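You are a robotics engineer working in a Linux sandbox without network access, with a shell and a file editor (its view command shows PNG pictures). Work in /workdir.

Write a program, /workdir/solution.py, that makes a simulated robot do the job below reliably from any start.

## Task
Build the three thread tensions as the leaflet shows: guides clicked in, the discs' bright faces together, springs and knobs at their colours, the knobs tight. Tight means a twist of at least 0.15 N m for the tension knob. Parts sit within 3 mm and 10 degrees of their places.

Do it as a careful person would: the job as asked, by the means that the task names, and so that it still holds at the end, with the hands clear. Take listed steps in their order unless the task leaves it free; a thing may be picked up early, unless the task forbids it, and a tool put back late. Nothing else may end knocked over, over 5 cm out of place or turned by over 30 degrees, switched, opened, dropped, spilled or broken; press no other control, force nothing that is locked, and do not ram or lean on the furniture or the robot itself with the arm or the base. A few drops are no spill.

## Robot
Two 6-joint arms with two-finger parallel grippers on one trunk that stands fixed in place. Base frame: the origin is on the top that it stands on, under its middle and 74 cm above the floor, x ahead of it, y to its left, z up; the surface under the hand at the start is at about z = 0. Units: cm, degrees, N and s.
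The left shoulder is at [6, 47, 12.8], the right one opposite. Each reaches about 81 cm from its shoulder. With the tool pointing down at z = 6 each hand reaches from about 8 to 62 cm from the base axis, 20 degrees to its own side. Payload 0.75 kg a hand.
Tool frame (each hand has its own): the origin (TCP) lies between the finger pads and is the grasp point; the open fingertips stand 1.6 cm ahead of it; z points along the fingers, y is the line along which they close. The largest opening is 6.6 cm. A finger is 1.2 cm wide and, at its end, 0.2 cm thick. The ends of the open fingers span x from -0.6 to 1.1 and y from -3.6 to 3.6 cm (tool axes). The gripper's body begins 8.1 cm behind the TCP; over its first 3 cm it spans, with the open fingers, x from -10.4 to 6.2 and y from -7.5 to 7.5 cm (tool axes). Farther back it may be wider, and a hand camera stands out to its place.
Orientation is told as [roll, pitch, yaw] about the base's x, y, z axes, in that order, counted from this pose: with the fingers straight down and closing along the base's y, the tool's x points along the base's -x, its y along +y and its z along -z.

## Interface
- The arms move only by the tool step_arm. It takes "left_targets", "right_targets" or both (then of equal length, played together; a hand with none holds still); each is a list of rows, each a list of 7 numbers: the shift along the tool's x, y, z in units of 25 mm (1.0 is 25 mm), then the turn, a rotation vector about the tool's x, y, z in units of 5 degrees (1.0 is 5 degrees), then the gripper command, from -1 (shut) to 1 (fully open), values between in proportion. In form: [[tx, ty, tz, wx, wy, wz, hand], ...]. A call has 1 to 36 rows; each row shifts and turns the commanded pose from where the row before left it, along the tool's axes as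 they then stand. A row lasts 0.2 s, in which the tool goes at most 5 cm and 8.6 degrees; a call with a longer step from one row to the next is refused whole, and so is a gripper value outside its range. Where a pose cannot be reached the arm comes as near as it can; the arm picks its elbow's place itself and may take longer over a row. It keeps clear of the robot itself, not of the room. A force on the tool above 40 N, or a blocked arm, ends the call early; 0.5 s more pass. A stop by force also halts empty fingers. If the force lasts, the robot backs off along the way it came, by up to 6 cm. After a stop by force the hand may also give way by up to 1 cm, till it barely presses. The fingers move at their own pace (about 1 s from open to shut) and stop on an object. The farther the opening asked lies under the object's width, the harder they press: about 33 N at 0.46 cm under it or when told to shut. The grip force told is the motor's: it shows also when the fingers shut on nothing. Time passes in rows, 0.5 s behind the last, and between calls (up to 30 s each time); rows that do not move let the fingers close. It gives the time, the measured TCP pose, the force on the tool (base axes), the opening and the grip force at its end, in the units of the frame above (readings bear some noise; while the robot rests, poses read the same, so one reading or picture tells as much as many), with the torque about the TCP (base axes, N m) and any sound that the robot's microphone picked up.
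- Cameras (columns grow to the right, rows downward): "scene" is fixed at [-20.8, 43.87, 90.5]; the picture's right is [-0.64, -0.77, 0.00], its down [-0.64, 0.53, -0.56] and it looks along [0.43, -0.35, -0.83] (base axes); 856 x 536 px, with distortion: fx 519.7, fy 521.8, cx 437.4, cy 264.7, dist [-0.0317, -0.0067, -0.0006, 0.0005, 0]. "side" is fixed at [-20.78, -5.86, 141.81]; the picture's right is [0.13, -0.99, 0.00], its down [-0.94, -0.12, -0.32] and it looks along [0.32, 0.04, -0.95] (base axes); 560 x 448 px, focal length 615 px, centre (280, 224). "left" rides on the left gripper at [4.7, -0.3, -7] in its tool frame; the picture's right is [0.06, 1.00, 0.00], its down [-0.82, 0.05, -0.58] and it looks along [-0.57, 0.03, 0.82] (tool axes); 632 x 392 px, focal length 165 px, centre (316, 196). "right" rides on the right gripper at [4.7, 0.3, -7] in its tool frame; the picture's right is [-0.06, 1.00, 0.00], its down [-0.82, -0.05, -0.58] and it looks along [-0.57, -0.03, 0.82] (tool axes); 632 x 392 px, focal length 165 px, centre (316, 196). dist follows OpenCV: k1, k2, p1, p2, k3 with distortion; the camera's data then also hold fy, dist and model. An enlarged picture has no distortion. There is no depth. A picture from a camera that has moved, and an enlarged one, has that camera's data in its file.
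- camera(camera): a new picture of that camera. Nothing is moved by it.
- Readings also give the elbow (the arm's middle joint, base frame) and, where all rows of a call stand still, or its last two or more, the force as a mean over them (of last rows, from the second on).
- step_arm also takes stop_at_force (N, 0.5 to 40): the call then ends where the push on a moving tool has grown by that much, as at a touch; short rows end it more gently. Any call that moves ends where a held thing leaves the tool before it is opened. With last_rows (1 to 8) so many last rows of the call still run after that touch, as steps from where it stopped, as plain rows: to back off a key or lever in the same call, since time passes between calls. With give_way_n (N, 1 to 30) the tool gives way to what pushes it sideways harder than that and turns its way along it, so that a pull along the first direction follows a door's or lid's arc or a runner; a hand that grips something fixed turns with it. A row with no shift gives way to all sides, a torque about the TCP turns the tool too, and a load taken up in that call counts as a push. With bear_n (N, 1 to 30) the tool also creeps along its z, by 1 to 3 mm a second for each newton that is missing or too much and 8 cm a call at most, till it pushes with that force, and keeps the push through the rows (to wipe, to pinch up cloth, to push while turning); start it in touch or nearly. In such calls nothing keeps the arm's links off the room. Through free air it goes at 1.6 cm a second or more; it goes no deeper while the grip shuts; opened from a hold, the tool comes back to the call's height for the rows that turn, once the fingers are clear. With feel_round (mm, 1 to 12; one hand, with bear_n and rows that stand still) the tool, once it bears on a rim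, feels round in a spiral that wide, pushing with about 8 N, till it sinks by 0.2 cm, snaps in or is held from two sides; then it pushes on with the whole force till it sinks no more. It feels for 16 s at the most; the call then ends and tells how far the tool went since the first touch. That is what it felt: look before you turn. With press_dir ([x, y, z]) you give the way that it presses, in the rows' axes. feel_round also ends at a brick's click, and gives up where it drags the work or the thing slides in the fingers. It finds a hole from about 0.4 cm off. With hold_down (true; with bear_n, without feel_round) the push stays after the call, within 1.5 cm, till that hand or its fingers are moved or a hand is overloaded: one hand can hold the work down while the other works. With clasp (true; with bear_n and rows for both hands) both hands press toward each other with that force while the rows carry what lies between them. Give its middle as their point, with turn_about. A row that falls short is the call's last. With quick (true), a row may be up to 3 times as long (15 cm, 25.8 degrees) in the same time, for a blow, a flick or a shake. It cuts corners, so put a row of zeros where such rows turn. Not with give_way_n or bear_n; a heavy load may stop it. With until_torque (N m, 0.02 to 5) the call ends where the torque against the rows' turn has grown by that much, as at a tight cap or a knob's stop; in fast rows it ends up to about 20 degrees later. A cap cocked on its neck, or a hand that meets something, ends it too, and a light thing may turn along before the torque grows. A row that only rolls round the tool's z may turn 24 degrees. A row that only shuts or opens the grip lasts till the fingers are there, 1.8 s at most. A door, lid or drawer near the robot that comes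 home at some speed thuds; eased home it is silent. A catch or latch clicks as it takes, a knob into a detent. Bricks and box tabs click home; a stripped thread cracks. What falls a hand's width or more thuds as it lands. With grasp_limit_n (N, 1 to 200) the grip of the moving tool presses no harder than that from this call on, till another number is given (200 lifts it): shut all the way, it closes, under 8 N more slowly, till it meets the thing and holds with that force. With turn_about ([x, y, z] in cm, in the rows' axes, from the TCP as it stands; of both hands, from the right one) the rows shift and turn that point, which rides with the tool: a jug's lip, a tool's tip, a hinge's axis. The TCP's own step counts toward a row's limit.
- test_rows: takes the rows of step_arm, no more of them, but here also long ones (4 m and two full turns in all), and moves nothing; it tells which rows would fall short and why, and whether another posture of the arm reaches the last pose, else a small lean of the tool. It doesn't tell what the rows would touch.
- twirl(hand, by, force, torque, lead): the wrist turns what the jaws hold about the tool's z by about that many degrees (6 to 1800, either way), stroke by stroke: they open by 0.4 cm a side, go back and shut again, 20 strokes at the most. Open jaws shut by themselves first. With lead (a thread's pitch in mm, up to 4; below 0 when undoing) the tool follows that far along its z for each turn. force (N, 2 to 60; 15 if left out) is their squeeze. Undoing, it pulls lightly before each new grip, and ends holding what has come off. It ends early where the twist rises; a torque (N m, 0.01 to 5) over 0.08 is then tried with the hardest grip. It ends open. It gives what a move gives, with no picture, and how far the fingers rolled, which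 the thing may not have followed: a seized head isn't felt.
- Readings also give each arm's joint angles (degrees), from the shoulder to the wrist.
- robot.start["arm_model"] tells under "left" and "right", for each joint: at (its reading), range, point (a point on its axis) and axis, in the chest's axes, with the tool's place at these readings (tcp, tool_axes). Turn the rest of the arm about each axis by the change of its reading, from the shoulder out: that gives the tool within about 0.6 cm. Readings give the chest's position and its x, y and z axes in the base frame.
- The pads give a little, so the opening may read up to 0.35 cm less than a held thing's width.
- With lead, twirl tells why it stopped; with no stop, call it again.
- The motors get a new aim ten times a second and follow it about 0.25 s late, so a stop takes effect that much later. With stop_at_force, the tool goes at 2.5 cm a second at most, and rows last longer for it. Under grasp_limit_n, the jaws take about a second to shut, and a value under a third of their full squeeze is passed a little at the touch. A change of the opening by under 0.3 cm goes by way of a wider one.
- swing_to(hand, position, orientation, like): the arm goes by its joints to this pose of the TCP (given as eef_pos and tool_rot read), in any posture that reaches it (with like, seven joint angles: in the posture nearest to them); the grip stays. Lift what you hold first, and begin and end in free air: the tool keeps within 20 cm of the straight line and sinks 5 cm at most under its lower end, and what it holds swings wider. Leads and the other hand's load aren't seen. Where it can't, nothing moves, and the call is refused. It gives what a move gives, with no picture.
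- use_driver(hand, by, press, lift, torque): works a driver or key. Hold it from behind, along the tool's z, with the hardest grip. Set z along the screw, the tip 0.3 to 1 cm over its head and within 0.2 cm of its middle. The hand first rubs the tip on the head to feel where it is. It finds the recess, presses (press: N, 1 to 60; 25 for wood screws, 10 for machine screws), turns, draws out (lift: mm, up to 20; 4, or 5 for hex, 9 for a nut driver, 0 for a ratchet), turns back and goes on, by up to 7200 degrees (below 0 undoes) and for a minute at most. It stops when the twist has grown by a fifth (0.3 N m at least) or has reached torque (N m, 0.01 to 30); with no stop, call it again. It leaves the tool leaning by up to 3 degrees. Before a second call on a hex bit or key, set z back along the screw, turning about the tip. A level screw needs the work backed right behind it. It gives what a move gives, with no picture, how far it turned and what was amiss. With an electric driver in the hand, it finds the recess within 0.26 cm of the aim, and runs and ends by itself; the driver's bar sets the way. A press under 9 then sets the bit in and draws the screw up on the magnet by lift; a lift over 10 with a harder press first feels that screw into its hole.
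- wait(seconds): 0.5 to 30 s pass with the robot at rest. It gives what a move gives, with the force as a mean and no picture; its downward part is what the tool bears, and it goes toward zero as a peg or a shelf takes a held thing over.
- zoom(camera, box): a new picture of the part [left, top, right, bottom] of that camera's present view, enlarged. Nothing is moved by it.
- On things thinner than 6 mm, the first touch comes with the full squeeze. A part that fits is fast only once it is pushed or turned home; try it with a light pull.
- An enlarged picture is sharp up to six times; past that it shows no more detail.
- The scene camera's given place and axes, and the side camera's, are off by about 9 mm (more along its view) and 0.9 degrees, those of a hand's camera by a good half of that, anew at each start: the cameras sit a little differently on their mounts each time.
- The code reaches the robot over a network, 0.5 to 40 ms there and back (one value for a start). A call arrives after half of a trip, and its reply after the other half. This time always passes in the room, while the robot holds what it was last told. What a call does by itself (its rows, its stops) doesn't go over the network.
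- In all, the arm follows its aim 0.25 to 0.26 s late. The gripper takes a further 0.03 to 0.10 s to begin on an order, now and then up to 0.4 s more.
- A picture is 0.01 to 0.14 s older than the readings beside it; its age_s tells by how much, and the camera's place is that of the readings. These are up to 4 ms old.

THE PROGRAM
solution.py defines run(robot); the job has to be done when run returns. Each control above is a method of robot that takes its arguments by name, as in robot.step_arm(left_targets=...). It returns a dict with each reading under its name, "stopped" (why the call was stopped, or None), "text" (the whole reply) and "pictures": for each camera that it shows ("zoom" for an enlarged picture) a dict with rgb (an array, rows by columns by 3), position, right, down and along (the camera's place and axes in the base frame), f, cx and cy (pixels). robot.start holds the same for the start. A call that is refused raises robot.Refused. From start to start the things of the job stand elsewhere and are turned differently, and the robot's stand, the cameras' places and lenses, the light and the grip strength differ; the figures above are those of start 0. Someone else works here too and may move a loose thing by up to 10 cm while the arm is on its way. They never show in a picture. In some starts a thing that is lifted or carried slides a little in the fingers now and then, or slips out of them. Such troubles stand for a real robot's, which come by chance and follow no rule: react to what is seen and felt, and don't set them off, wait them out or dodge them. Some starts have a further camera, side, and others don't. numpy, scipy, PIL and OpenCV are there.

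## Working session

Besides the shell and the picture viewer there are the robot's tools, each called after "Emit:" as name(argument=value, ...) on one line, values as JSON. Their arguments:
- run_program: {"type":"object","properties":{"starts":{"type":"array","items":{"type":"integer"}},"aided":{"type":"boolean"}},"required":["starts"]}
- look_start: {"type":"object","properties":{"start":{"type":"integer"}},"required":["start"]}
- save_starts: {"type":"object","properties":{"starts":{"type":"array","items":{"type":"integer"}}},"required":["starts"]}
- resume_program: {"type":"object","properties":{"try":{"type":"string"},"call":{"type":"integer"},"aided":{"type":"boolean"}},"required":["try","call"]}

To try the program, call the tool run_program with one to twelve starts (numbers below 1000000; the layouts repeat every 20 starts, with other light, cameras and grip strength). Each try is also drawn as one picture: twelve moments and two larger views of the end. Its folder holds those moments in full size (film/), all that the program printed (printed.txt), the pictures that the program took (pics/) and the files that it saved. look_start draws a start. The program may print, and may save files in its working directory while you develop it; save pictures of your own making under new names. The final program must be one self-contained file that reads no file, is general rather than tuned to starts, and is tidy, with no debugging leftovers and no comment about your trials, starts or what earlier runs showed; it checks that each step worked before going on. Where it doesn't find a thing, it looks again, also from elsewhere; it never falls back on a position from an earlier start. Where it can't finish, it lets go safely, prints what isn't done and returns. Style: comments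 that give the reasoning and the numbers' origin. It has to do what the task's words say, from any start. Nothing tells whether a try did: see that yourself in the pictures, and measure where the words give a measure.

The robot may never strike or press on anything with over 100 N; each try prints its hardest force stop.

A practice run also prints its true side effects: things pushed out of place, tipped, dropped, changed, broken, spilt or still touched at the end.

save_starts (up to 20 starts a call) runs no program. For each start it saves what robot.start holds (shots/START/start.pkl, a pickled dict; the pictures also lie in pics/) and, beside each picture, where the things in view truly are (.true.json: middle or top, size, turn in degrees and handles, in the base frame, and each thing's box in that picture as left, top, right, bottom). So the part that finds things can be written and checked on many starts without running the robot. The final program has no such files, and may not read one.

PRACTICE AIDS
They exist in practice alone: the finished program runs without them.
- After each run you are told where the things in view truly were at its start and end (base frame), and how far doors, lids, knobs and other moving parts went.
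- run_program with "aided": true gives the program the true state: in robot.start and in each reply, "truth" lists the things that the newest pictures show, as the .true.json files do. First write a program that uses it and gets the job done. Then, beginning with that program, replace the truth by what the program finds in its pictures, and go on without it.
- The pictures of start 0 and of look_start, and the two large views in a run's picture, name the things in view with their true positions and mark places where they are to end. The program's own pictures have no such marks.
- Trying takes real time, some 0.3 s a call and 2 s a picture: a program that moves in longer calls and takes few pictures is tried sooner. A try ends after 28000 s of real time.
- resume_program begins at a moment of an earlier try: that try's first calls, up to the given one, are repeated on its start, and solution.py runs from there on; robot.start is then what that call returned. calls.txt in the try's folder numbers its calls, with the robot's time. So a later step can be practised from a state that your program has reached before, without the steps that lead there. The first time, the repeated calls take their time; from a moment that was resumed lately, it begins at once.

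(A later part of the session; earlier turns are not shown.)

```bash
cd /workdir; ls; ls dev dev/src; wc -l dev/src/*.py; cat dev/build.sh; cat dev/src/00_head.py dev/src/10_geom.py
```

```text
__pycache__
dev
pics
runs
shots
solution.py
start0
view
dev:
_p.py
ba.pkl
ba.py
base0.py
build.sh
cal0.py
fing.py
hook.py
kin.py
lg.py
meas0.py
mont.py
p1.py
p2.py
p3.py
p4.py
p5.py
p6.py
pc.py
pg.py
plot.py
rect.py
src
t_close.py
t_col.py
t_gaze.py
t_hand.py
t_m.py
t_shape.py
t_shape2.py
t_spot.py
vis0.py

dev/src:
00_head.py
10_geom.py
20_view.py
35_room.py
37_parts.py
40_arm.py
   50 dev/src/00_head.py
   73 dev/src/10_geom.py
  288 dev/src/20_view.py
   56 dev/src/35_room.py
  259 dev/src/37_parts.py
  275 dev/src/40_arm.py
 1001 total
#!/bin/bash
# usage: build.sh [probe.py]
cd /workdir
cat dev/src/*.py ${1:+dev/$1} dev/hook.py > solution.py
python3 -m pyflakes solution.py 2>/dev/null | grep -v redefinition; python3 -m py_compile solution.py
"""Builds the three thread tensions of the leaflet.

The order is the leaflet's: guides, discs bright face up, discs bright face down, spring
seats, springs, knobs.  The arms are read some degrees off and stick in their joints, so
nothing is done by the readings alone: each hand finds its own pose from the print on the
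plate and the edges of the mat, measures every part before and after it grips it, and
looks at the result before it goes on.

Units are cm and radians.  Poses are 4x4 matrices in the board's frame: its origin lies on
the table under the middle post, x points to the leaflet, y to the yellow post and z up.
The sizes of the kit and of the fingers were measured in enlarged camera pictures.
"""
import itertools

import cv2
import numpy as np
from scipy.spatial.transform import Rotation

DEG = np.pi / 180
EX, EY, EZ = np.eye(3)

# ---------------------------------------------------------------------------- the kit
MAT_Z, MAT_X, MAT_Y = 1.3, (-7.8, 21.39), 30.6      # the blue mat: top, span, half width
RIM = 0.4                                           # bare wood round the mat
PLATE_Z, PLATE_X, PLATE_Y = 3.97, (-4.2, 5.3), 10.8
FOOT, FOOT_Z = 0.6, 2.6                             # the dark foot round the plate
LEAFLET_X = 21.5                                    # the leaflet stands right behind the mat
POST_Y = {"yellow": 7.0, "green": 0.0, "red": -7.0}
POST_TOP, BOSS_TOP, SLOT_X = 8.2, 4.3, 3.8
RING_RADII, LABEL_X, LABEL_HALF = (1.503, 1.884), (-3.487, -2.31), 2.984
COLUMNS = (16.0, 21.8, 27.6)                        # |y| of the places where parts are kept
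HOLDER_X, HOLDER_HALF, HOLDER_TOP = -4.2, 1.05, 2.34
PEGS = {"disc": [(x, y) for x in (-3.7, 2.8) for y in COLUMNS],
        "seat": [(9.3, y) for y in COLUMNS], "spring": [(9.3, -y) for y in COLUMNS]}
PEG_Z = 2.1                                         # the height at which a peg holds its part
RGB = {"red": (195, 68, 66), "green": (76, 142, 88), "yellow": (220, 195, 80),
       "white": (226, 224, 214), "mat": (100, 118, 133), "wood": (195, 163, 112)}

# ---------------------------------------------------------------------------- the hand
TIP_Z = 1.6                     # the fingers end this far ahead of the TCP
TIP_X = (-0.2, 0.82)            # their ends span this much of the tool's x
TIP_THICK = 0.15
FLARE = (0.14, 0.175, 0.49)     # per cm from its end a finger grows to -x, +x and outward
FULL_OPENING = 6.6


class Setback(Exception):
    """A step did not work out; the hand is safe and the step may be tried anew."""


# ============================================================================ geometry
def unit(v):
    return v / (np.linalg.norm(v, axis=-1, keepdims=True) + 1e-12)


def turn(rotvec):
    return cv2.Rodrigues(np.asarray(rotvec, float))[0]


def rotvec_of(R):
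    return Rotation.from_matrix(R).as_rotvec()


def angle_between(a, b):
    return np.arccos(np.clip(unit(a) @ unit(b), -1, 1))


def swing(a, b):
    """The shortest rotation that takes direction a to direction b."""
    axis = np.cross(a, b)
    if np.linalg.norm(axis) < 1e-9:
        axis = np.cross(a, EX if abs(unit(a)[0]) < 0.9 else EY)
    return turn(unit(axis) * angle_between(a, b))


def heading(angle):
    return np.stack([np.cos(angle), np.sin(angle), np.zeros_like(angle, float)], -1)


def pose(R=np.eye(3), p=(0, 0, 0)):
    T = np.eye(4)
    T[:3, :3], T[:3, 3] = R, p
    return T


def inverse(T):
    return pose(T[:3, :3].T, -T[:3, :3].T @ T[:3, 3])


def placed(T, points):
    return np.asarray(points, float) @ T[:3, :3].T + T[:3, 3]


def shifted(T, shift):
    return pose(T[:3, :3], T[:3, 3] + shift)


def nudged(T, step):
    """T shifted by step[:3] and turned by step[3:] about its own origin."""
    return pose(turn(step[3:]) @ T[:3, :3], T[:3, 3] + step[:3])


def gap(A, B):
    """The step with nudged(A, step) == B."""
    return np.r_[B[:3, 3] - A[:3, 3], rotvec_of(B[:3, :3] @ A[:3, :3].T)]


def lever(r):
    """Maps a step about one origin to the same motion about an origin r further on."""
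    L = np.eye(6)
    L[:3, 3:] = np.cross(np.eye(3), r).T
    return L


def both(R):
    """Turns the shift and the rotation of a step into other axes."""
    return np.kron(np.eye(2), R)


def circle(radius, z, count=48):
    return radius * heading(np.arange(count) * 2 * np.pi / count) + z * EZ
```

```bash
cd /workdir; cat dev/src/20_view.py
```

```text
# ============================================================================ pictures
def camera_pose(picture):
    axes = np.array([picture["right"], picture["down"], picture["along"]]).T
    return pose(Rotation.from_matrix(axes).as_matrix(), picture["position"])


def chroma(rgb):
    """Red against green and yellow against blue; shade changes them little."""
    r, g, b = np.moveaxis(np.asarray(rgb, np.float32), -1, 0)
    return np.stack([r - g, (r + g) / 2 - b], -1) / (r + g + b + 15)[..., None]


def sample(image, pixels):
    """Interpolates an image at an (n, m, 2) array of pixels; zero outside."""
    pixels = np.clip(pixels, -9, 9999).astype(np.float32)
    return cv2.remap(image, pixels[..., 0], pixels[..., 1], cv2.INTER_LINEAR)


class View:
    """A picture of a hand camera, with the poses of the camera and the tool."""

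    def __init__(self, picture, balance, camera, tool, opening):
        rgb = np.asarray(picture["rgb"])
        # A burnt-out white has lost its cast, so it must not be balanced.
        burnt = np.clip((rgb.min(2, keepdims=True) - 215.0) / 40, 0, 1)
        self.rgb = (rgb * (burnt + (1 - burnt) * balance)).astype(np.float32)
        self.layers = {}
        self.f = picture["f"]
        self.centre = np.array([picture["cx"], picture["cy"]]) - 0.5
        self.size = np.array(self.rgb.shape[1::-1])
        self.camera, self.tool, self.opening = camera, tool, opening

    @property
    def eye(self):
        return self.camera[:3, 3]

    def depth(self, points):
        return (points - self.eye) @ self.camera[:3, 2]

    def scale(self, point):
        """Pixels per cm."""
        return self.f / max(self.depth(point), 3)

    def pixels(self, points):
        local = (points - self.eye) @ self.camera[:3, :3]
        return self.centre + self.f * local[..., :2] / np.maximum(local[..., 2:], 1e-3)

    def rays(self, pixels):
        flat = (np.asarray(pixels, float) - self.centre) / self.f
        return flat @ self.camera[:3, :2].T + self.camera[:3, 2]

    def on_level(self, pixels, z):
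        rays = self.rays(pixels)
        return self.eye + rays * (z - self.eye[2]) / np.minimum(rays[..., 2:], -1e-3)

    def shows(self, points, margin=3):
        pixels = self.pixels(points)
        return ((pixels > margin) & (pixels < self.size - 1 - margin)).all(-1)

    def normals(self, points, along, outward):
        """Unit normals, in the picture, of edges in space."""
        pixels = self.pixels(points)
        t = unit(self.pixels(points + 0.01 * along) - pixels)
        n = np.c_[-t[:, 1], t[:, 0]]
        side = ((self.pixels(points + 0.01 * outward) - pixels) * n).sum(1)
        return n * np.sign(side)[:, None]

    def slopes(self, points, normals):
        """Pixels that each point moves along its normal per cm that it moves in space."""
        flat = (self.pixels(points) - self.centre) / self.f
        local = np.c_[normals, -(normals * flat).sum(1)]
        return self.f / self.depth(points)[:, None] * local @ self.camera[:3, :3].T

    def profiles(self, points, normals, reach):
        steps = np.arange(-reach, reach + 1)[None, :, None]
        return sample(self.rgb, self.pixels(points)[:, None] + steps * normals[:, None])

    def edge_field(self, blur):
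        """Each pixel's edge as a vector at twice its normal's angle, of length 1 if distinct."""
        if blur not in self.layers:
            logs = np.log(cv2.GaussianBlur(self.rgb, (0, 0), 0.8) + 20)
            gy, gx = np.gradient(logs, axis=(0, 1))
            tensor = np.dstack([(gx * gx - gy * gy).sum(2), 2 * (gx * gy).sum(2),
                                (gx * gx + gy * gy).sum(2)])
            tensor = cv2.GaussianBlur(tensor, (0, 0), blur)
            self.layers[blur] = tensor[..., :2] / (tensor[..., 2:] + 0.025 ** 2)   # grain of wood
        return self.layers[blur]

    def mask(self, colour):
        """1 where the picture has a part's colour.  Chrome is grey, unlike mat and wood."""
        if colour not in self.layers:
            rgb = cv2.GaussianBlur(self.rgb, (0, 0), 0.8)
            (red, yellow), light = np.moveaxis(chroma(rgb), -1, 0), rgb.mean(2)
            dark = light < 0.5 * np.clip(np.percentile(light, 75), 110, 170)
            grey = (abs(yellow - 0.03) < 0.055) & (abs(red - yellow / 2) < 0.04) & ~dark
            masks = {"red": (red > 0.17) & (yellow < red),
                     "green": (red < -0.08) & (yellow > -0.015),
                     "yellow": yellow > 0.14 + red.clip(0.04, None),
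                     "dark": dark & (abs(yellow) < 0.1) & (abs(red) < 0.08),
                     # Wood and mat blend into a thin grey line where they meet.
                     "bright": cv2.morphologyEx(np.uint8(grey), cv2.MORPH_OPEN, np.ones((3, 3)))}
            self.layers.update({name: mask.astype(np.float32) for name, mask in masks.items()})
        return self.layers[colour]

    def behind_fingers(self, points, margin=0.04):
        """Whether the line of sight to each point passes through one of the finger wedges."""
        back = inverse(self.tool)
        eye, points = placed(back, self.eye), placed(back, points)
        hidden = np.zeros(points.shape[:-1], bool)
        for side in (1, -1):
            faces = np.array([[0, 0, 1], [0, -side, 0], [-1, 0, FLARE[0]], [1, 0, FLARE[1]],
                              [0, side, FLARE[2]]])
            corner = np.array([[0, 0, TIP_Z], [0, side * self.opening / 2, 0],
                               [TIP_X[0], 0, TIP_Z], [TIP_X[1], 0, TIP_Z],
                               [0, side * (self.opening / 2 + TIP_THICK), TIP_Z]])
            room = (faces * (corner - eye)).sum(1) + margin
            rate = (points - eye) @ faces.T + 1e-9
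            enter = np.where(rate < 0, room / rate, 0).max(-1)
            leave = np.minimum(np.where(rate > 0, room / rate, 1).min(-1), 1)
            hidden |= enter < leave
        return hidden


def crossing(profiles, merit, half):
    """Where each profile passes from one colour to the other, at its place of best merit.

    Returns which profiles have such a place, and its distance from their middle in pixels.
    """
    reach = merit.shape[1] // 2
    merit = merit * (1 - 0.5 * (np.arange(-reach, reach + 1) / (reach + 1)) ** 2)
    best, rows = merit.argmax(1), np.arange(len(merit))
    piece = profiles[rows[:, None], best[:, None] + np.arange(2 * half + 1)]
    span = piece[:, :1] - piece[:, -1:]
    inner = ((piece - piece[:, -1:]) * span).sum(2) / ((span * span).sum(2) + 1e-6)
    return merit[rows, best] > 0, best - reach - half + inner.clip(-0.2, 1.2).sum(1) - 0.5


def steepness(profiles, half):
    end = profiles.shape[1] - half
    return np.linalg.norm(profiles[:, half + 1:end + 1] - profiles[:, half - 1:end - 1], axis=2)


def straight_edge(a, b, outward, count, margin):
    a, b = np.array(a, float), np.array(b, float)
    return [np.r_[a + (b - a) * t, unit(b - a), outward]
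            for t in np.linspace(margin, 1 - margin, count)]


def board_edges():
    """Rows of point, direction, outward direction, inner chroma and outer chroma."""
    rows = []

    def add(edge, inner, outer):
        rows.extend(np.r_[e, chroma(RGB[inner]), chroma(RGB[outer])] for e in edge)

    def add_box(xs, ys, z, counts, margins, inner, outer):
        for x, y, side in zip(xs, ys, (-1, 1)):
            add(straight_edge((x, ys[0], z), (x, ys[1], z), side * EX, counts[0], margins[0])
                + straight_edge((xs[0], y, z), (xs[1], y, z), side * EY, counts[1], margins[1]),
                inner, outer)

    ends = np.array([-1, 1])
    for colour, y in POST_Y.items():
        for radius, side in zip(RING_RADII, ends):
            add([np.r_[radius * e + (0, y, PLATE_Z), np.cross(EZ, e), side * e]
                 for e in circle(1, 0, 24)], colour, "white")
        add_box(LABEL_X, y + LABEL_HALF * ends, PLATE_Z, (14, 4), (0.03, 0.2), colour, "white")
    add_box(MAT_X, MAT_Y * ends, MAT_Z, (60, 30), (0.02, 0.03), "mat", "wood")
    for y in COLUMNS:
        add_box(HOLDER_X + HOLDER_HALF * ends, HOLDER_HALF * ends - y, HOLDER_TOP, (4, 4),
                (0.22, 0.22), "wood", "mat")
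    return np.array(rows)


BOARD_EDGES = board_edges()


def board_marks(view, reach):
    """Points on the board's colour edges, their normals and where the picture has them."""
    edges = BOARD_EDGES[view.shows(BOARD_EDGES[:, :3])]
    if not len(edges):
        return edges[:, :3], edges[:, :2], edges[:, 0]
    points, inner, outer = edges[:, :3], edges[:, None, 9:11], edges[:, None, 11:13]
    # Where the camera sees a holder's side, wood meets blue at the foot of that side.
    facing = ((view.eye - points) * edges[:, 6:9]).sum(1) > 0
    points[(points[:, 2] == HOLDER_TOP) & facing, 2] = MAT_Z
    normals = view.normals(points, edges[:, 3:6], edges[:, 6:9])
    half = 2 if view.f < 200 else 3         # a printed ring is 4 pixels wide unenlarged
    profiles = view.profiles(points, normals, reach + half)
    before, after = profiles[:, :-2 * half], profiles[:, 2 * half:]
    misfit = ((chroma(before) - inner) ** 2 + (chroma(after) - outer) ** 2).sum(2)
    fits = (misfit < 0.3 * ((inner - outer) ** 2).sum(2))
    fits &= np.minimum(before.max(2), after.max(2)) > 60        # darker ones are fingers
    found, offsets = crossing(profiles, fits * (steepness(profiles, half) - 8), half)
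    return points[found], normals[found], offsets[found]


def finger_marks(view, reach):
    """As board_marks, for the outline of the two dark fingertips, in the tool's frame."""
    edges = []
    for side in (1, -1):
        far, near = (np.array([x, side * view.opening / 2, TIP_Z]) for x in TIP_X)
        back = near + side * TIP_THICK * EY
        edges += straight_edge(near, far, EZ - side * EY, 10, 0.15)
        edges += straight_edge(far, far + (-2 * FLARE[0], 0, -2), -side * EY, 10, 0.08)
        edges += straight_edge(back, back + (2 * FLARE[1], 2 * side * FLARE[2], -2), EX, 10, 0.08)
    edges = np.array(edges)
    points, half = edges[:, :3], 3
    normals = view.normals(points, edges[:, 3:6], edges[:, 6:9])
    profiles = view.profiles(points, normals, reach + half)
    light = profiles.max(2)
    fits = light[:, 2 * half:] > 1.5 * light[:, :-2 * half] + 10
    found, offsets = crossing(profiles, fits * steepness(profiles, half), half)
    found &= view.shows(points, 8)
    return points[found], normals[found], offsets[found]


def locate_camera(view, marks, doubt, least):
    """Moves view.camera till the marks lie on their edges; doubt is its covariance so far.

    Returns the information matrix of the fit, or None (and leaves the camera where it was)
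    unless at least `least` marks, and most of those found, agree to a pixel.
    """
    start, stiffness = view.camera, np.linalg.inv(doubt)
    # Three standard deviations in pixels, for things some 12 cm away.
    spread = np.sqrt(doubt.diagonal())
    reach = int(np.clip(3 * view.f * (spread[:3].max() / 12 + spread[3:].max()), 6, 60))
    while True:
        points, normals, offsets = marks(view, reach)
        if len(points) < least:
            break
        seen = view.pixels(points) + offsets[:, None] * normals
        for _ in range(5):
            miss = ((view.pixels(points) - seen) * normals).sum(1)
            slopes = view.slopes(points, normals)
            J = np.c_[-slopes, np.cross(slopes, points - view.eye)]
            weight = 3 / (1 + (miss / max(0.5, reach / 6)) ** 2)    # an edge is good to 0.6 px
            information = J.T @ (J * weight[:, None])
            pull = J.T @ (weight * miss) + stiffness @ gap(start, view.camera)
            view.camera = nudged(view.camera, -np.linalg.solve(information + stiffness, pull))
        if reach == 3:
            if (abs(miss) < 1.2).sum() >= max(least, 0.7 * len(miss)):
                return information
            break
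        reach = max(3, int(reach * 0.6))
    view.camera = start
    return None


def level_grid(half, cell, z):
    ticks = np.arange(-half, half + cell / 2, cell)
    return np.stack(np.meshgrid(ticks, ticks, [z], indexing="ij"), -1)[:, :, 0]


def white_balance(picture):
    """Gains that undo a camera's cast: the bluest of the table is the mat, of known colour."""
    rgb = cv2.GaussianBlur(np.asarray(picture["rgb"], np.float32), (0, 0), 1.5)
    rgb = rgb[:len(rgb) * 2 // 5].reshape(-1, 3)            # the rest shows the fingers
    rgb = rgb[(rgb.max(1) > 70) & (rgb.max(1) < 240)]
    yellow = chroma(rgb)[:, 1]
    gains = RGB["mat"] / np.median(rgb[yellow < np.percentile(yellow, 5) + 0.03], axis=0)
    return gains / gains.prod() ** (1 / 3)


def spot_board(view):
    """A rough pose of the board in the view's frame, or None: a white plate on a blue mat."""
    grid = level_grid(60, 0.5, PLATE_Z) + view.eye * (1, 1, 0)
    plan = sample(cv2.GaussianBlur(view.rgb, (0, 0), 0.7), view.pixels(grid))
    blue = (chroma(plan)[..., 1] < -0.035) & (plan.max(2) > 50)
    if not blue.any():
        return None
    light = (plan.max(2) > 1.1 * np.median(plan[blue][:, 2])) & ~blue
    white = light & (chroma(plan)[..., 1] < 0.08)
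    plan = np.dstack([blue, (light * 1.0 + white) / 2]).astype(np.float32)
    patch = level_grid(15, 0.5, 0)
    best, found = 1.5, None                 # 2 is a perfect match; the plate gets about 1.85
    for yaw in np.arange(-88, 90, 4) * DEG:                     # its print faces the robot
        x, y, _ = np.moveaxis(patch @ turn(yaw * EZ), -1, 0)
        outside = np.max([PLATE_X[0] - x, x - PLATE_X[1], abs(y) - PLATE_Y], 0)
        drawn = np.dstack([(outside > 1.5) & (outside < 3), outside < 0]).astype(np.float32)
        match = cv2.matchTemplate(plan, drawn / drawn.sum((0, 1)), cv2.TM_CCORR)
        i, j = np.unravel_index(match.argmax(), match.shape)
        if match[i, j] > best:
            middle = grid[i + len(patch) // 2, j + len(patch) // 2]
            best, found = match[i, j], pose(turn(yaw * EZ), middle * (1, 1, 0))
    return found
```

```bash
cd /workdir; cat dev/src/35_room.py dev/src/37_parts.py
```

```text
# ============================================================================ the room
# Rows of x from, x to, y from, y to and top: the board, the plate and the guides' holders.
BLOCKS = np.array(
    [[MAT_X[0] - RIM, MAT_X[1] + RIM, -MAT_Y - RIM, MAT_Y + RIM, MAT_Z],
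     [PLATE_X[0] - FOOT, PLATE_X[1] + FOOT, -PLATE_Y - FOOT, PLATE_Y + FOOT, FOOT_Z],
     [PLATE_X[0], PLATE_X[1], -PLATE_Y, PLATE_Y, PLATE_Z]]
    + [[HOLDER_X - HOLDER_HALF, HOLDER_X + HOLDER_HALF, -y - HOLDER_HALF, -y + HOLDER_HALF,
        HOLDER_TOP] for y in COLUMNS])


def beside_blocks(points):
    x, y = points[..., :1], points[..., 1:2]
    return np.max([BLOCKS[:, 0] - x, x - BLOCKS[:, 1], BLOCKS[:, 2] - y, y - BLOCKS[:, 3]], 0)


def ground(points):
    """The height of the surface under each point."""
    return ((beside_blocks(points) < 0) * BLOCKS[:, 4]).max(-1)


def hand_points(opening):
    """Points on the hand's surface in the tool's frame, and the room that each should have."""
    points = [(TIP_X[0] - FLARE[0] * d + u * (TIP_X[1] - TIP_X[0] + (FLARE[0] + FLARE[1]) * d),
               side * (opening / 2 + v * (TIP_THICK + FLARE[2] * d)), TIP_Z - d)
              for d in (0, 0.5, 1, 1.7, 2.5, 3.5, 4.5, 6, 7.5, 9)
              for u in (0, 0.5, 1) for v in (0, 1) for side in (1, -1)]
    # The gripper's body and the wrist, as the robot's description gives them.
    points += itertools.product(np.linspace(-10.4, 6.2, 8), np.linspace(-7.5, 7.5, 7), [-8.1])
    points += itertools.product(np.linspace(-10.4, 6.2, 5), np.linspace(-7.5, 7.5, 5), [-12])
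    points = np.vstack([points, circle(5, -17, 8), circle(5, -22, 8)])
    return points, np.clip(0.15 * (TIP_Z - points[:, 2]) - 0.05, -0.05, 0.8)


def clearance(tools, hand, pillars):
    """The room to spare round the hand at each pose; pillars are rows of x, y, radius, top."""
    points, wanted = hand
    tools = np.asarray(tools)
    points = points @ np.swapaxes(tools[..., :3, :3], -1, -2) + tools[..., None, :3, 3]
    z = points[..., 2:]
    blocks = np.maximum(beside_blocks(points), z - BLOCKS[:, 4]).min(-1)
    beside = np.hypot(points[..., :1] - pillars[:, 0], points[..., 1:2] - pillars[:, 1])
    things = np.maximum(beside - pillars[:, 2], z - pillars[:, 3]).min(-1)
    things = (np.minimum(things, LEAFLET_X - points[..., 0]) - wanted).min(-1)
    # The fingertips may go right down to a surface, so surfaces only count where they are hit.
    surfaces = (np.minimum(blocks, z[..., 0]) - wanted).min(-1)
    return np.where(surfaces < 0, np.minimum(surfaces, things), things)


def robot_pillars(base):
    """The camera pole and the two arms' feet, for this pose of the robot's base."""
    rows = np.array([[0, 0, 5.2, 3.8], [0, 0, 3.7, 10.5], [0, 0, 2.2, 200]]
                    + [[6, y, r, top] for y in (47, -47) for r, top in ((11.5, 2.5), (7.5, 16))])
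    rows[:, :2] = placed(base, rows[:, :3] * (1, 1, 0))[:, :2]
    return rows


# ============================================================================ the parts
def slab(profile, thickness):
    """A piece of a guide: half of its broad side as (x, z) corners, mirrored and extruded."""
    return np.array([(a * x, b * thickness / 2, z) for x, z in profile
                     for a in (1, -1) for b in (1, -1)])


class Kind:
    """A kind of part.  Its frame lies in its middle, with z up when it is built in.

    pieces are convex bodies, rings are circles on its faces (middle, normal, radius), and
    `filled` is the least share of its silhouette that has its colour.
    """

    def __init__(self, name, colour, pieces, rings, half, filled):
        self.name, self.colour, self.filled = name, colour, filled
        self.pieces, self.rings = pieces, rings
        self.corners = np.vstack(pieces)
        self.radius, self.half = self.corners[:, 0].max(), half
        if len(pieces) == 1:        # the outline leaves out the chamfers on which the part rests
            self.corners = np.vstack([circle(self.radius, z, 12) for z in (-half, half)])

    def __str__(self):
        return f"{self.colour} {self.name}"


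def turned_part(name, colour, profile, rings, half, filled):
    """A round part from (radius, z) pairs; a ring lies on the face on its side of the middle."""
    return Kind(name, colour, [np.vstack([circle(r, z, 32) for r, z in profile])],
                [(z * EZ, np.sign(z) * EZ, r) for r, z in rings], half, filled)


GUIDE = Kind("guide", "bright",
             [slab([(0.38, -1.45), (0.38, -0.6)], 0.47), slab([(0.69, -0.6), (0.69, -0.18)], 0.8),
              slab([(0.69, -0.18), (0.69, 1.04), (0.57, 1.33), (0.28, 1.45)], 0.5)],
             [(np.array([0, side * 0.27, 0.8]), side * EY, 0.18) for side in (1, -1)], 1.45, 0.2)
# The six discs are alike; they are told apart by the face that is up.
BRIGHT_DISC = turned_part("disc", "bright", [(1.3, -0.11), (1.3, 0)], [(0.4, 0.18)], 0.15, 0.3)
DARK_DISC = turned_part("disc", "dark", [(1.3, -0.02), (1.3, 0.13)], [(0.41, 0.12)], 0.15, 0.6)
SEAT = turned_part("seat", "dark", [(1, -0.3), (1, 0.32)], [(0.42, 0.42), (0.42, -0.42)], 0.4, 0.6)
SPRINGS = {colour: turned_part("spring", colour, [(0.68, -0.7), (0.68, 0.71)],
                               [(0.545, 0.75), (0.545, -0.75)], 0.75, 0.35) for colour in POST_Y}
KNOBS = {colour: turned_part("knob", colour, [(1.48, -0.98), (1.39, 0.96)],
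                             [(1.365, 0.97), (0.9, 1.0)], 1.1, 0.35) for colour in POST_Y}
KINDS = [*KNOBS.values(), *SPRINGS.values(), DARK_DISC, SEAT, BRIGHT_DISC, GUIDE]


def outline(view, kind, T, count=60):
    """Points on the edges that the part shows, in its own frame, and their normals in view."""
    hulls = []
    for piece in kind.pieces:
        pixels = view.pixels(placed(T, piece))
        order = cv2.convexHull(pixels.astype(np.float32), returnPoints=False)[:, 0]
        order = np.r_[order, order[0]]
        sides = np.diff(pixels[order], axis=0)
        hulls.append((piece[order], pixels[order], unit(sides[:, ::-1] * (1, -1)),
                      np.r_[0, np.linalg.norm(sides, axis=1).cumsum()]))
    spacing = max(hull[3][-1] for hull in hulls) / count
    points, normals = [], []
    for corners, _, outward, lengths in hulls:
        at = np.arange(spacing / 2, lengths[-1], spacing)
        on_hull = np.stack([np.interp(at, lengths, c) for c in corners.T], 1)
        pixels, free = view.pixels(placed(T, on_hull)), np.ones(len(at), bool)
        for other, other_pixels, other_outward, _ in hulls:
            if other is not corners:
                free &= ((pixels[:, None] - other_pixels[1:]) * other_outward).sum(2).max(1) > 0
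        points.append(on_hull[free])
        normals.append(outward[np.searchsorted(lengths, at) - 1][free])
    for middle, normal, radius in kind.rings:
        if unit(view.eye - placed(T, middle)) @ T[:3, :3] @ normal > 0.3:
            spokes = circle(1, 0, int(0.4 * count * radius / kind.radius)) @ swing(EZ, normal).T
            points.append(middle + radius * spokes)
            normals.append(view.normals(placed(T, points[-1]),
                                        np.cross(normal, spokes) @ T[:3, :3].T,
                                        spokes @ T[:3, :3].T))
    return np.vstack(points), np.vstack(normals)


def edge_agreement(view, points, normals, blur):
    """1 where the picture has an edge across a point's normal, 0 on plain or hidden ground."""
    field = sample(view.edge_field(blur), view.pixels(points).reshape(-1, len(normals), 2))
    doubled = np.c_[normals[:, 0] ** 2 - normals[:, 1] ** 2, 2 * normals.prod(1)]
    return (field * doubled).sum(2).reshape(points.shape[:-1])


def in_sight(view, points):
    return view.shows(points) & ~view.behind_fingers(points, -0.03) & (points[:, 2] > ground(points) - 0.1)


def likeness(views, kind, T):
    """How much of the part's outline the views show at this pose; 0 if the colour is wrong."""
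    agreement, filled = [], []
    for view in views:
        points, normals = outline(view, kind, T)
        seen = in_sight(view, placed(T, points))
        if seen.mean() > 0.4:
            agreement.append(edge_agreement(view, placed(T, points), normals, 1)[seen].mean())
            inside = placed(T, points[seen] * np.linspace(0.5, 0.9, 5)[:, None, None])
            filled.append(sample(view.mask(kind.colour), view.pixels(inside)).mean())
    likeness.filled = np.mean(filled) if filled else 0
    return np.mean(agreement) if agreement and np.mean(filled) > kind.filled else 0.0


def fit_pose(views, kind, T, spread, reaches=(0.2, 0.12, 0.07)):
    """Draws the outline onto the pictures' edges; spread is the doubt about T (6x6 or 6)."""
    start = T
    stiffness = np.diag(1 / np.asarray(spread) ** 2) if np.ndim(spread) == 1 else np.linalg.inv(spread)
    for reach in reaches:
        marks = []
        for view in views:
            points, normals = outline(view, kind, T)
            seen = in_sight(view, placed(T, points))
            if seen.sum() < 10:
                continue
            points, normals = points[seen], normals[seen]
            pixels = max(2, int(round(reach * view.scale(T[:3, 3]))))
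            profiles = np.log(view.profiles(placed(T, points), normals, pixels + 2) + 20)
            contrast = steepness(profiles, 2)
            found, offsets = crossing(profiles, np.tanh(4 * contrast) - 0.25, 2)
            at = view.pixels(placed(T, points)) + offsets[:, None] * normals
            marks.append((view, points[found], normals[found], at[found], pixels))
        for _ in range(4):
            information, pull = stiffness.copy(), stiffness @ gap(start, T)
            for view, points, normals, at, pixels in marks:
                points = placed(T, points)
                miss = ((view.pixels(points) - at) * normals).sum(1)
                slopes = view.slopes(points, normals)
                J = np.c_[slopes, np.cross(points - T[:3, 3], slopes)]
                weight = 0.3 / (1 + (miss / max(1, pixels / 3)) ** 2)
                information, pull = information + J.T @ (J * weight[:, None]), pull + J.T @ (weight * miss)
            T = nudged(T, -np.linalg.solve(information, pull))
    return T


def resting_ways(kind):
    """The orientations in which a part of this kind may be found."""
    if kind is GUIDE:       # standing, or lying on its collar and the end of its head
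        return [turn(yaw * DEG * EZ) @ turn(tilt * DEG * EX)
                for tilt, span in ((0, 180), (96, 360)) for yaw in range(0, span, 15)]
    tilts = {"knob": (30, 60, 90), "spring": (90,), "seat": (25, 90), "disc": (25,)}[kind.name]
    ways = [turn(yaw * DEG * EZ) @ turn(tilt * DEG * EX) for tilt in tilts for yaw in range(0, 360, 20)]
    return [np.eye(3)] + ways + [turn(np.pi * EX)] * (kind.name == "knob")


def homes(kind):
    """The poses on the pegs and in the holders where such parts are kept."""
    if kind is GUIDE:
        return [pose(turn(np.pi / 2 * EZ), (HOLDER_X, -y, 1.5 + kind.half)) for y in COLUMNS]
    return [pose(p=(x, y, PEG_Z + kind.half)) for x, y in PEGS.get(kind.name, ())]


def rest_height(kind, R, spots):
    """The height of a part's middle when it is lowered onto the ground at each spot."""
    corners = kind.corners @ R.T
    lower = corners[np.argsort(corners[:, 2])[:len(corners) // 2]]
    corners = np.vstack([corners, lower.mean(0)])           # it may lie across an edge
    return (ground(spots[..., None, :] + corners) - corners[:, 2]).max(-1)


class Part:
    """A part that has been seen, and how well the pictures bore that out."""

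    def __init__(self, kind, T, likeness=1.0):
        self.kind, self.pose, self.likeness = kind, T, likeness

    @property
    def place(self):
        return self.pose[:3, 3]

    @property
    def upright(self):
        return self.pose[2, 2] > np.cos(10 * DEG)

    @property
    def credible(self):
        """A guide mirrors the table, so half its outline is all that it shows; on the plate,
        whose print has edges of its own, it must show more."""
        if self.kind is not GUIDE:
            return self.likeness > 0.6
        return self.likeness > (0.53 if beside_blocks(self.place)[1] < 1 else 0.33)

    def pillars(self):
        if self.kind is GUIDE:
            spots = [(x, 0, z) for x in (-0.35, 0.35) for z in (-0.4, 0.3, 1.1)] + [(0, 0, -1.1)]
            return [(x, y, 0.4, z + 0.35) for x, y, z in placed(self.pose, spots)]
        corners = self.kind.corners @ self.pose[:3, :3].T
        return [(*self.place[:2], np.hypot(*corners.T[:2]).max(),
                 self.place[2] + corners[:, 2].max())]


def apart(points, others):
    """The distance, seen from above, from each point to the nearest of the others."""
    others = np.reshape(others, (-1, 3))
    return np.linalg.norm(points[..., None, :2] - others[:, :2], axis=-1).min(-1, initial=999)


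def search(views, kind, places, radius, taken=()):
    """The likeliest such part at rest within `radius` of the places, off the taken ones."""
    spots = (level_grid(4, 0.15, 0) + np.mean(places, axis=0)).reshape(-1, 3)
    spots = spots[(apart(spots, places) < radius) & (apart(spots, taken) > 0.9)]
    guesses = []
    for R in resting_ways(kind) if len(spots) else []:
        spots[:, 2] = rest_height(kind, R, spots)
        T, merit = pose(R, spots.mean(0)), np.zeros(len(spots))
        for view in views:
            points, normals = outline(view, kind, T, 30)
            blur = max(1, round(0.07 * view.scale(T[:3, 3])))
            merit += edge_agreement(view, spots[:, None] + points @ R.T, normals, blur).mean(1)
            core = view.pixels(spots[:, None] + 0.6 * points[::4] @ R.T)
            merit += 0.3 * sample(view.mask(kind.colour), core).mean(1)
        guesses.append((merit.max(), pose(R, spots[merit.argmax()])))
    guesses = [T for _, T in sorted(guesses[1:], key=lambda guess: -guess[0])[:4] + guesses[:1]]
    guesses += [T for T in homes(kind) if apart(T[:3, 3], places) < radius + 0.5]
    parts = [Part(kind, np.eye(4), 0)]
    for T in guesses:
        # A part that stands or lies flat has its height and tilt from the ground.
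        flat = abs(T[2, 2]) < 0.15 or abs(T[2, 2]) > 0.98
        T = fit_pose(views, kind, T, (0.3, 0.3, 0.02, 0.01, 0.01, 0.3) if flat else (0.3,) * 6)
        parts.append(Part(kind, T, likeness(views, kind, T) - (0 if flat else 0.05)))
    return max(parts, key=lambda part: part.likeness)


def parts_in(view, fixtures):
    """All loose parts that a view shows, apart from what lies within the given pillars."""
    def strike_out(points):
        hull = cv2.convexHull(view.pixels(points).clip(-3000, 3000).astype(np.int32))
        cv2.fillConvexPoly(unexplained, hull, 0)

    # Only what has edges near it can be a part; plain grey is the plate or the robot.
    unexplained = np.float32(np.linalg.norm(view.edge_field(1), axis=2) > 0.5)
    unexplained = cv2.dilate(unexplained, np.ones((7, 7)))
    for x, y, radius, top in fixtures:
        strike_out(np.vstack([circle(radius, z, 16) for z in (ground(np.r_[x, y]), min(top, 16))])
                   + (x, y, 0))
    found = []
    for colour in (*POST_Y, "dark", "bright"):
        kinds, mask = [kind for kind in KINDS if kind.colour == colour], view.mask(colour).copy()
        for _ in range(150):
            share = cv2.GaussianBlur(mask * unexplained, (0, 0), 7)
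            _, most, _, pixel = cv2.minMaxLoc(share)
            if most < 0.2:
                break
            ray = np.array([view.on_level(pixel, z) for z in np.arange(6.6, 0, -0.3)])
            height = np.minimum.accumulate(ray[:, 2] - ground(ray))
            ray = ray[(height > -1.3) & (height < 2 * max(kind.half for kind in kinds) + 0.3)]
            part = None
            if (len(ray) and view.depth(ray[0]) < 45 and ray[0, 0] < LEAFLET_X
                    and not view.behind_fingers(ray[0], 0.15)):
                taken = [part.place for part in found]
                part = max((search([view], kind, ray, 1.0, taken) for kind in kinds),
                           key=lambda part: part.likeness)
            if part and part.credible:
                found.append(part)
                strike_out(placed(part.pose, 1.15 * part.kind.corners))
            else:
                cv2.circle(mask, pixel, 20, 0, -1)
    return found
```

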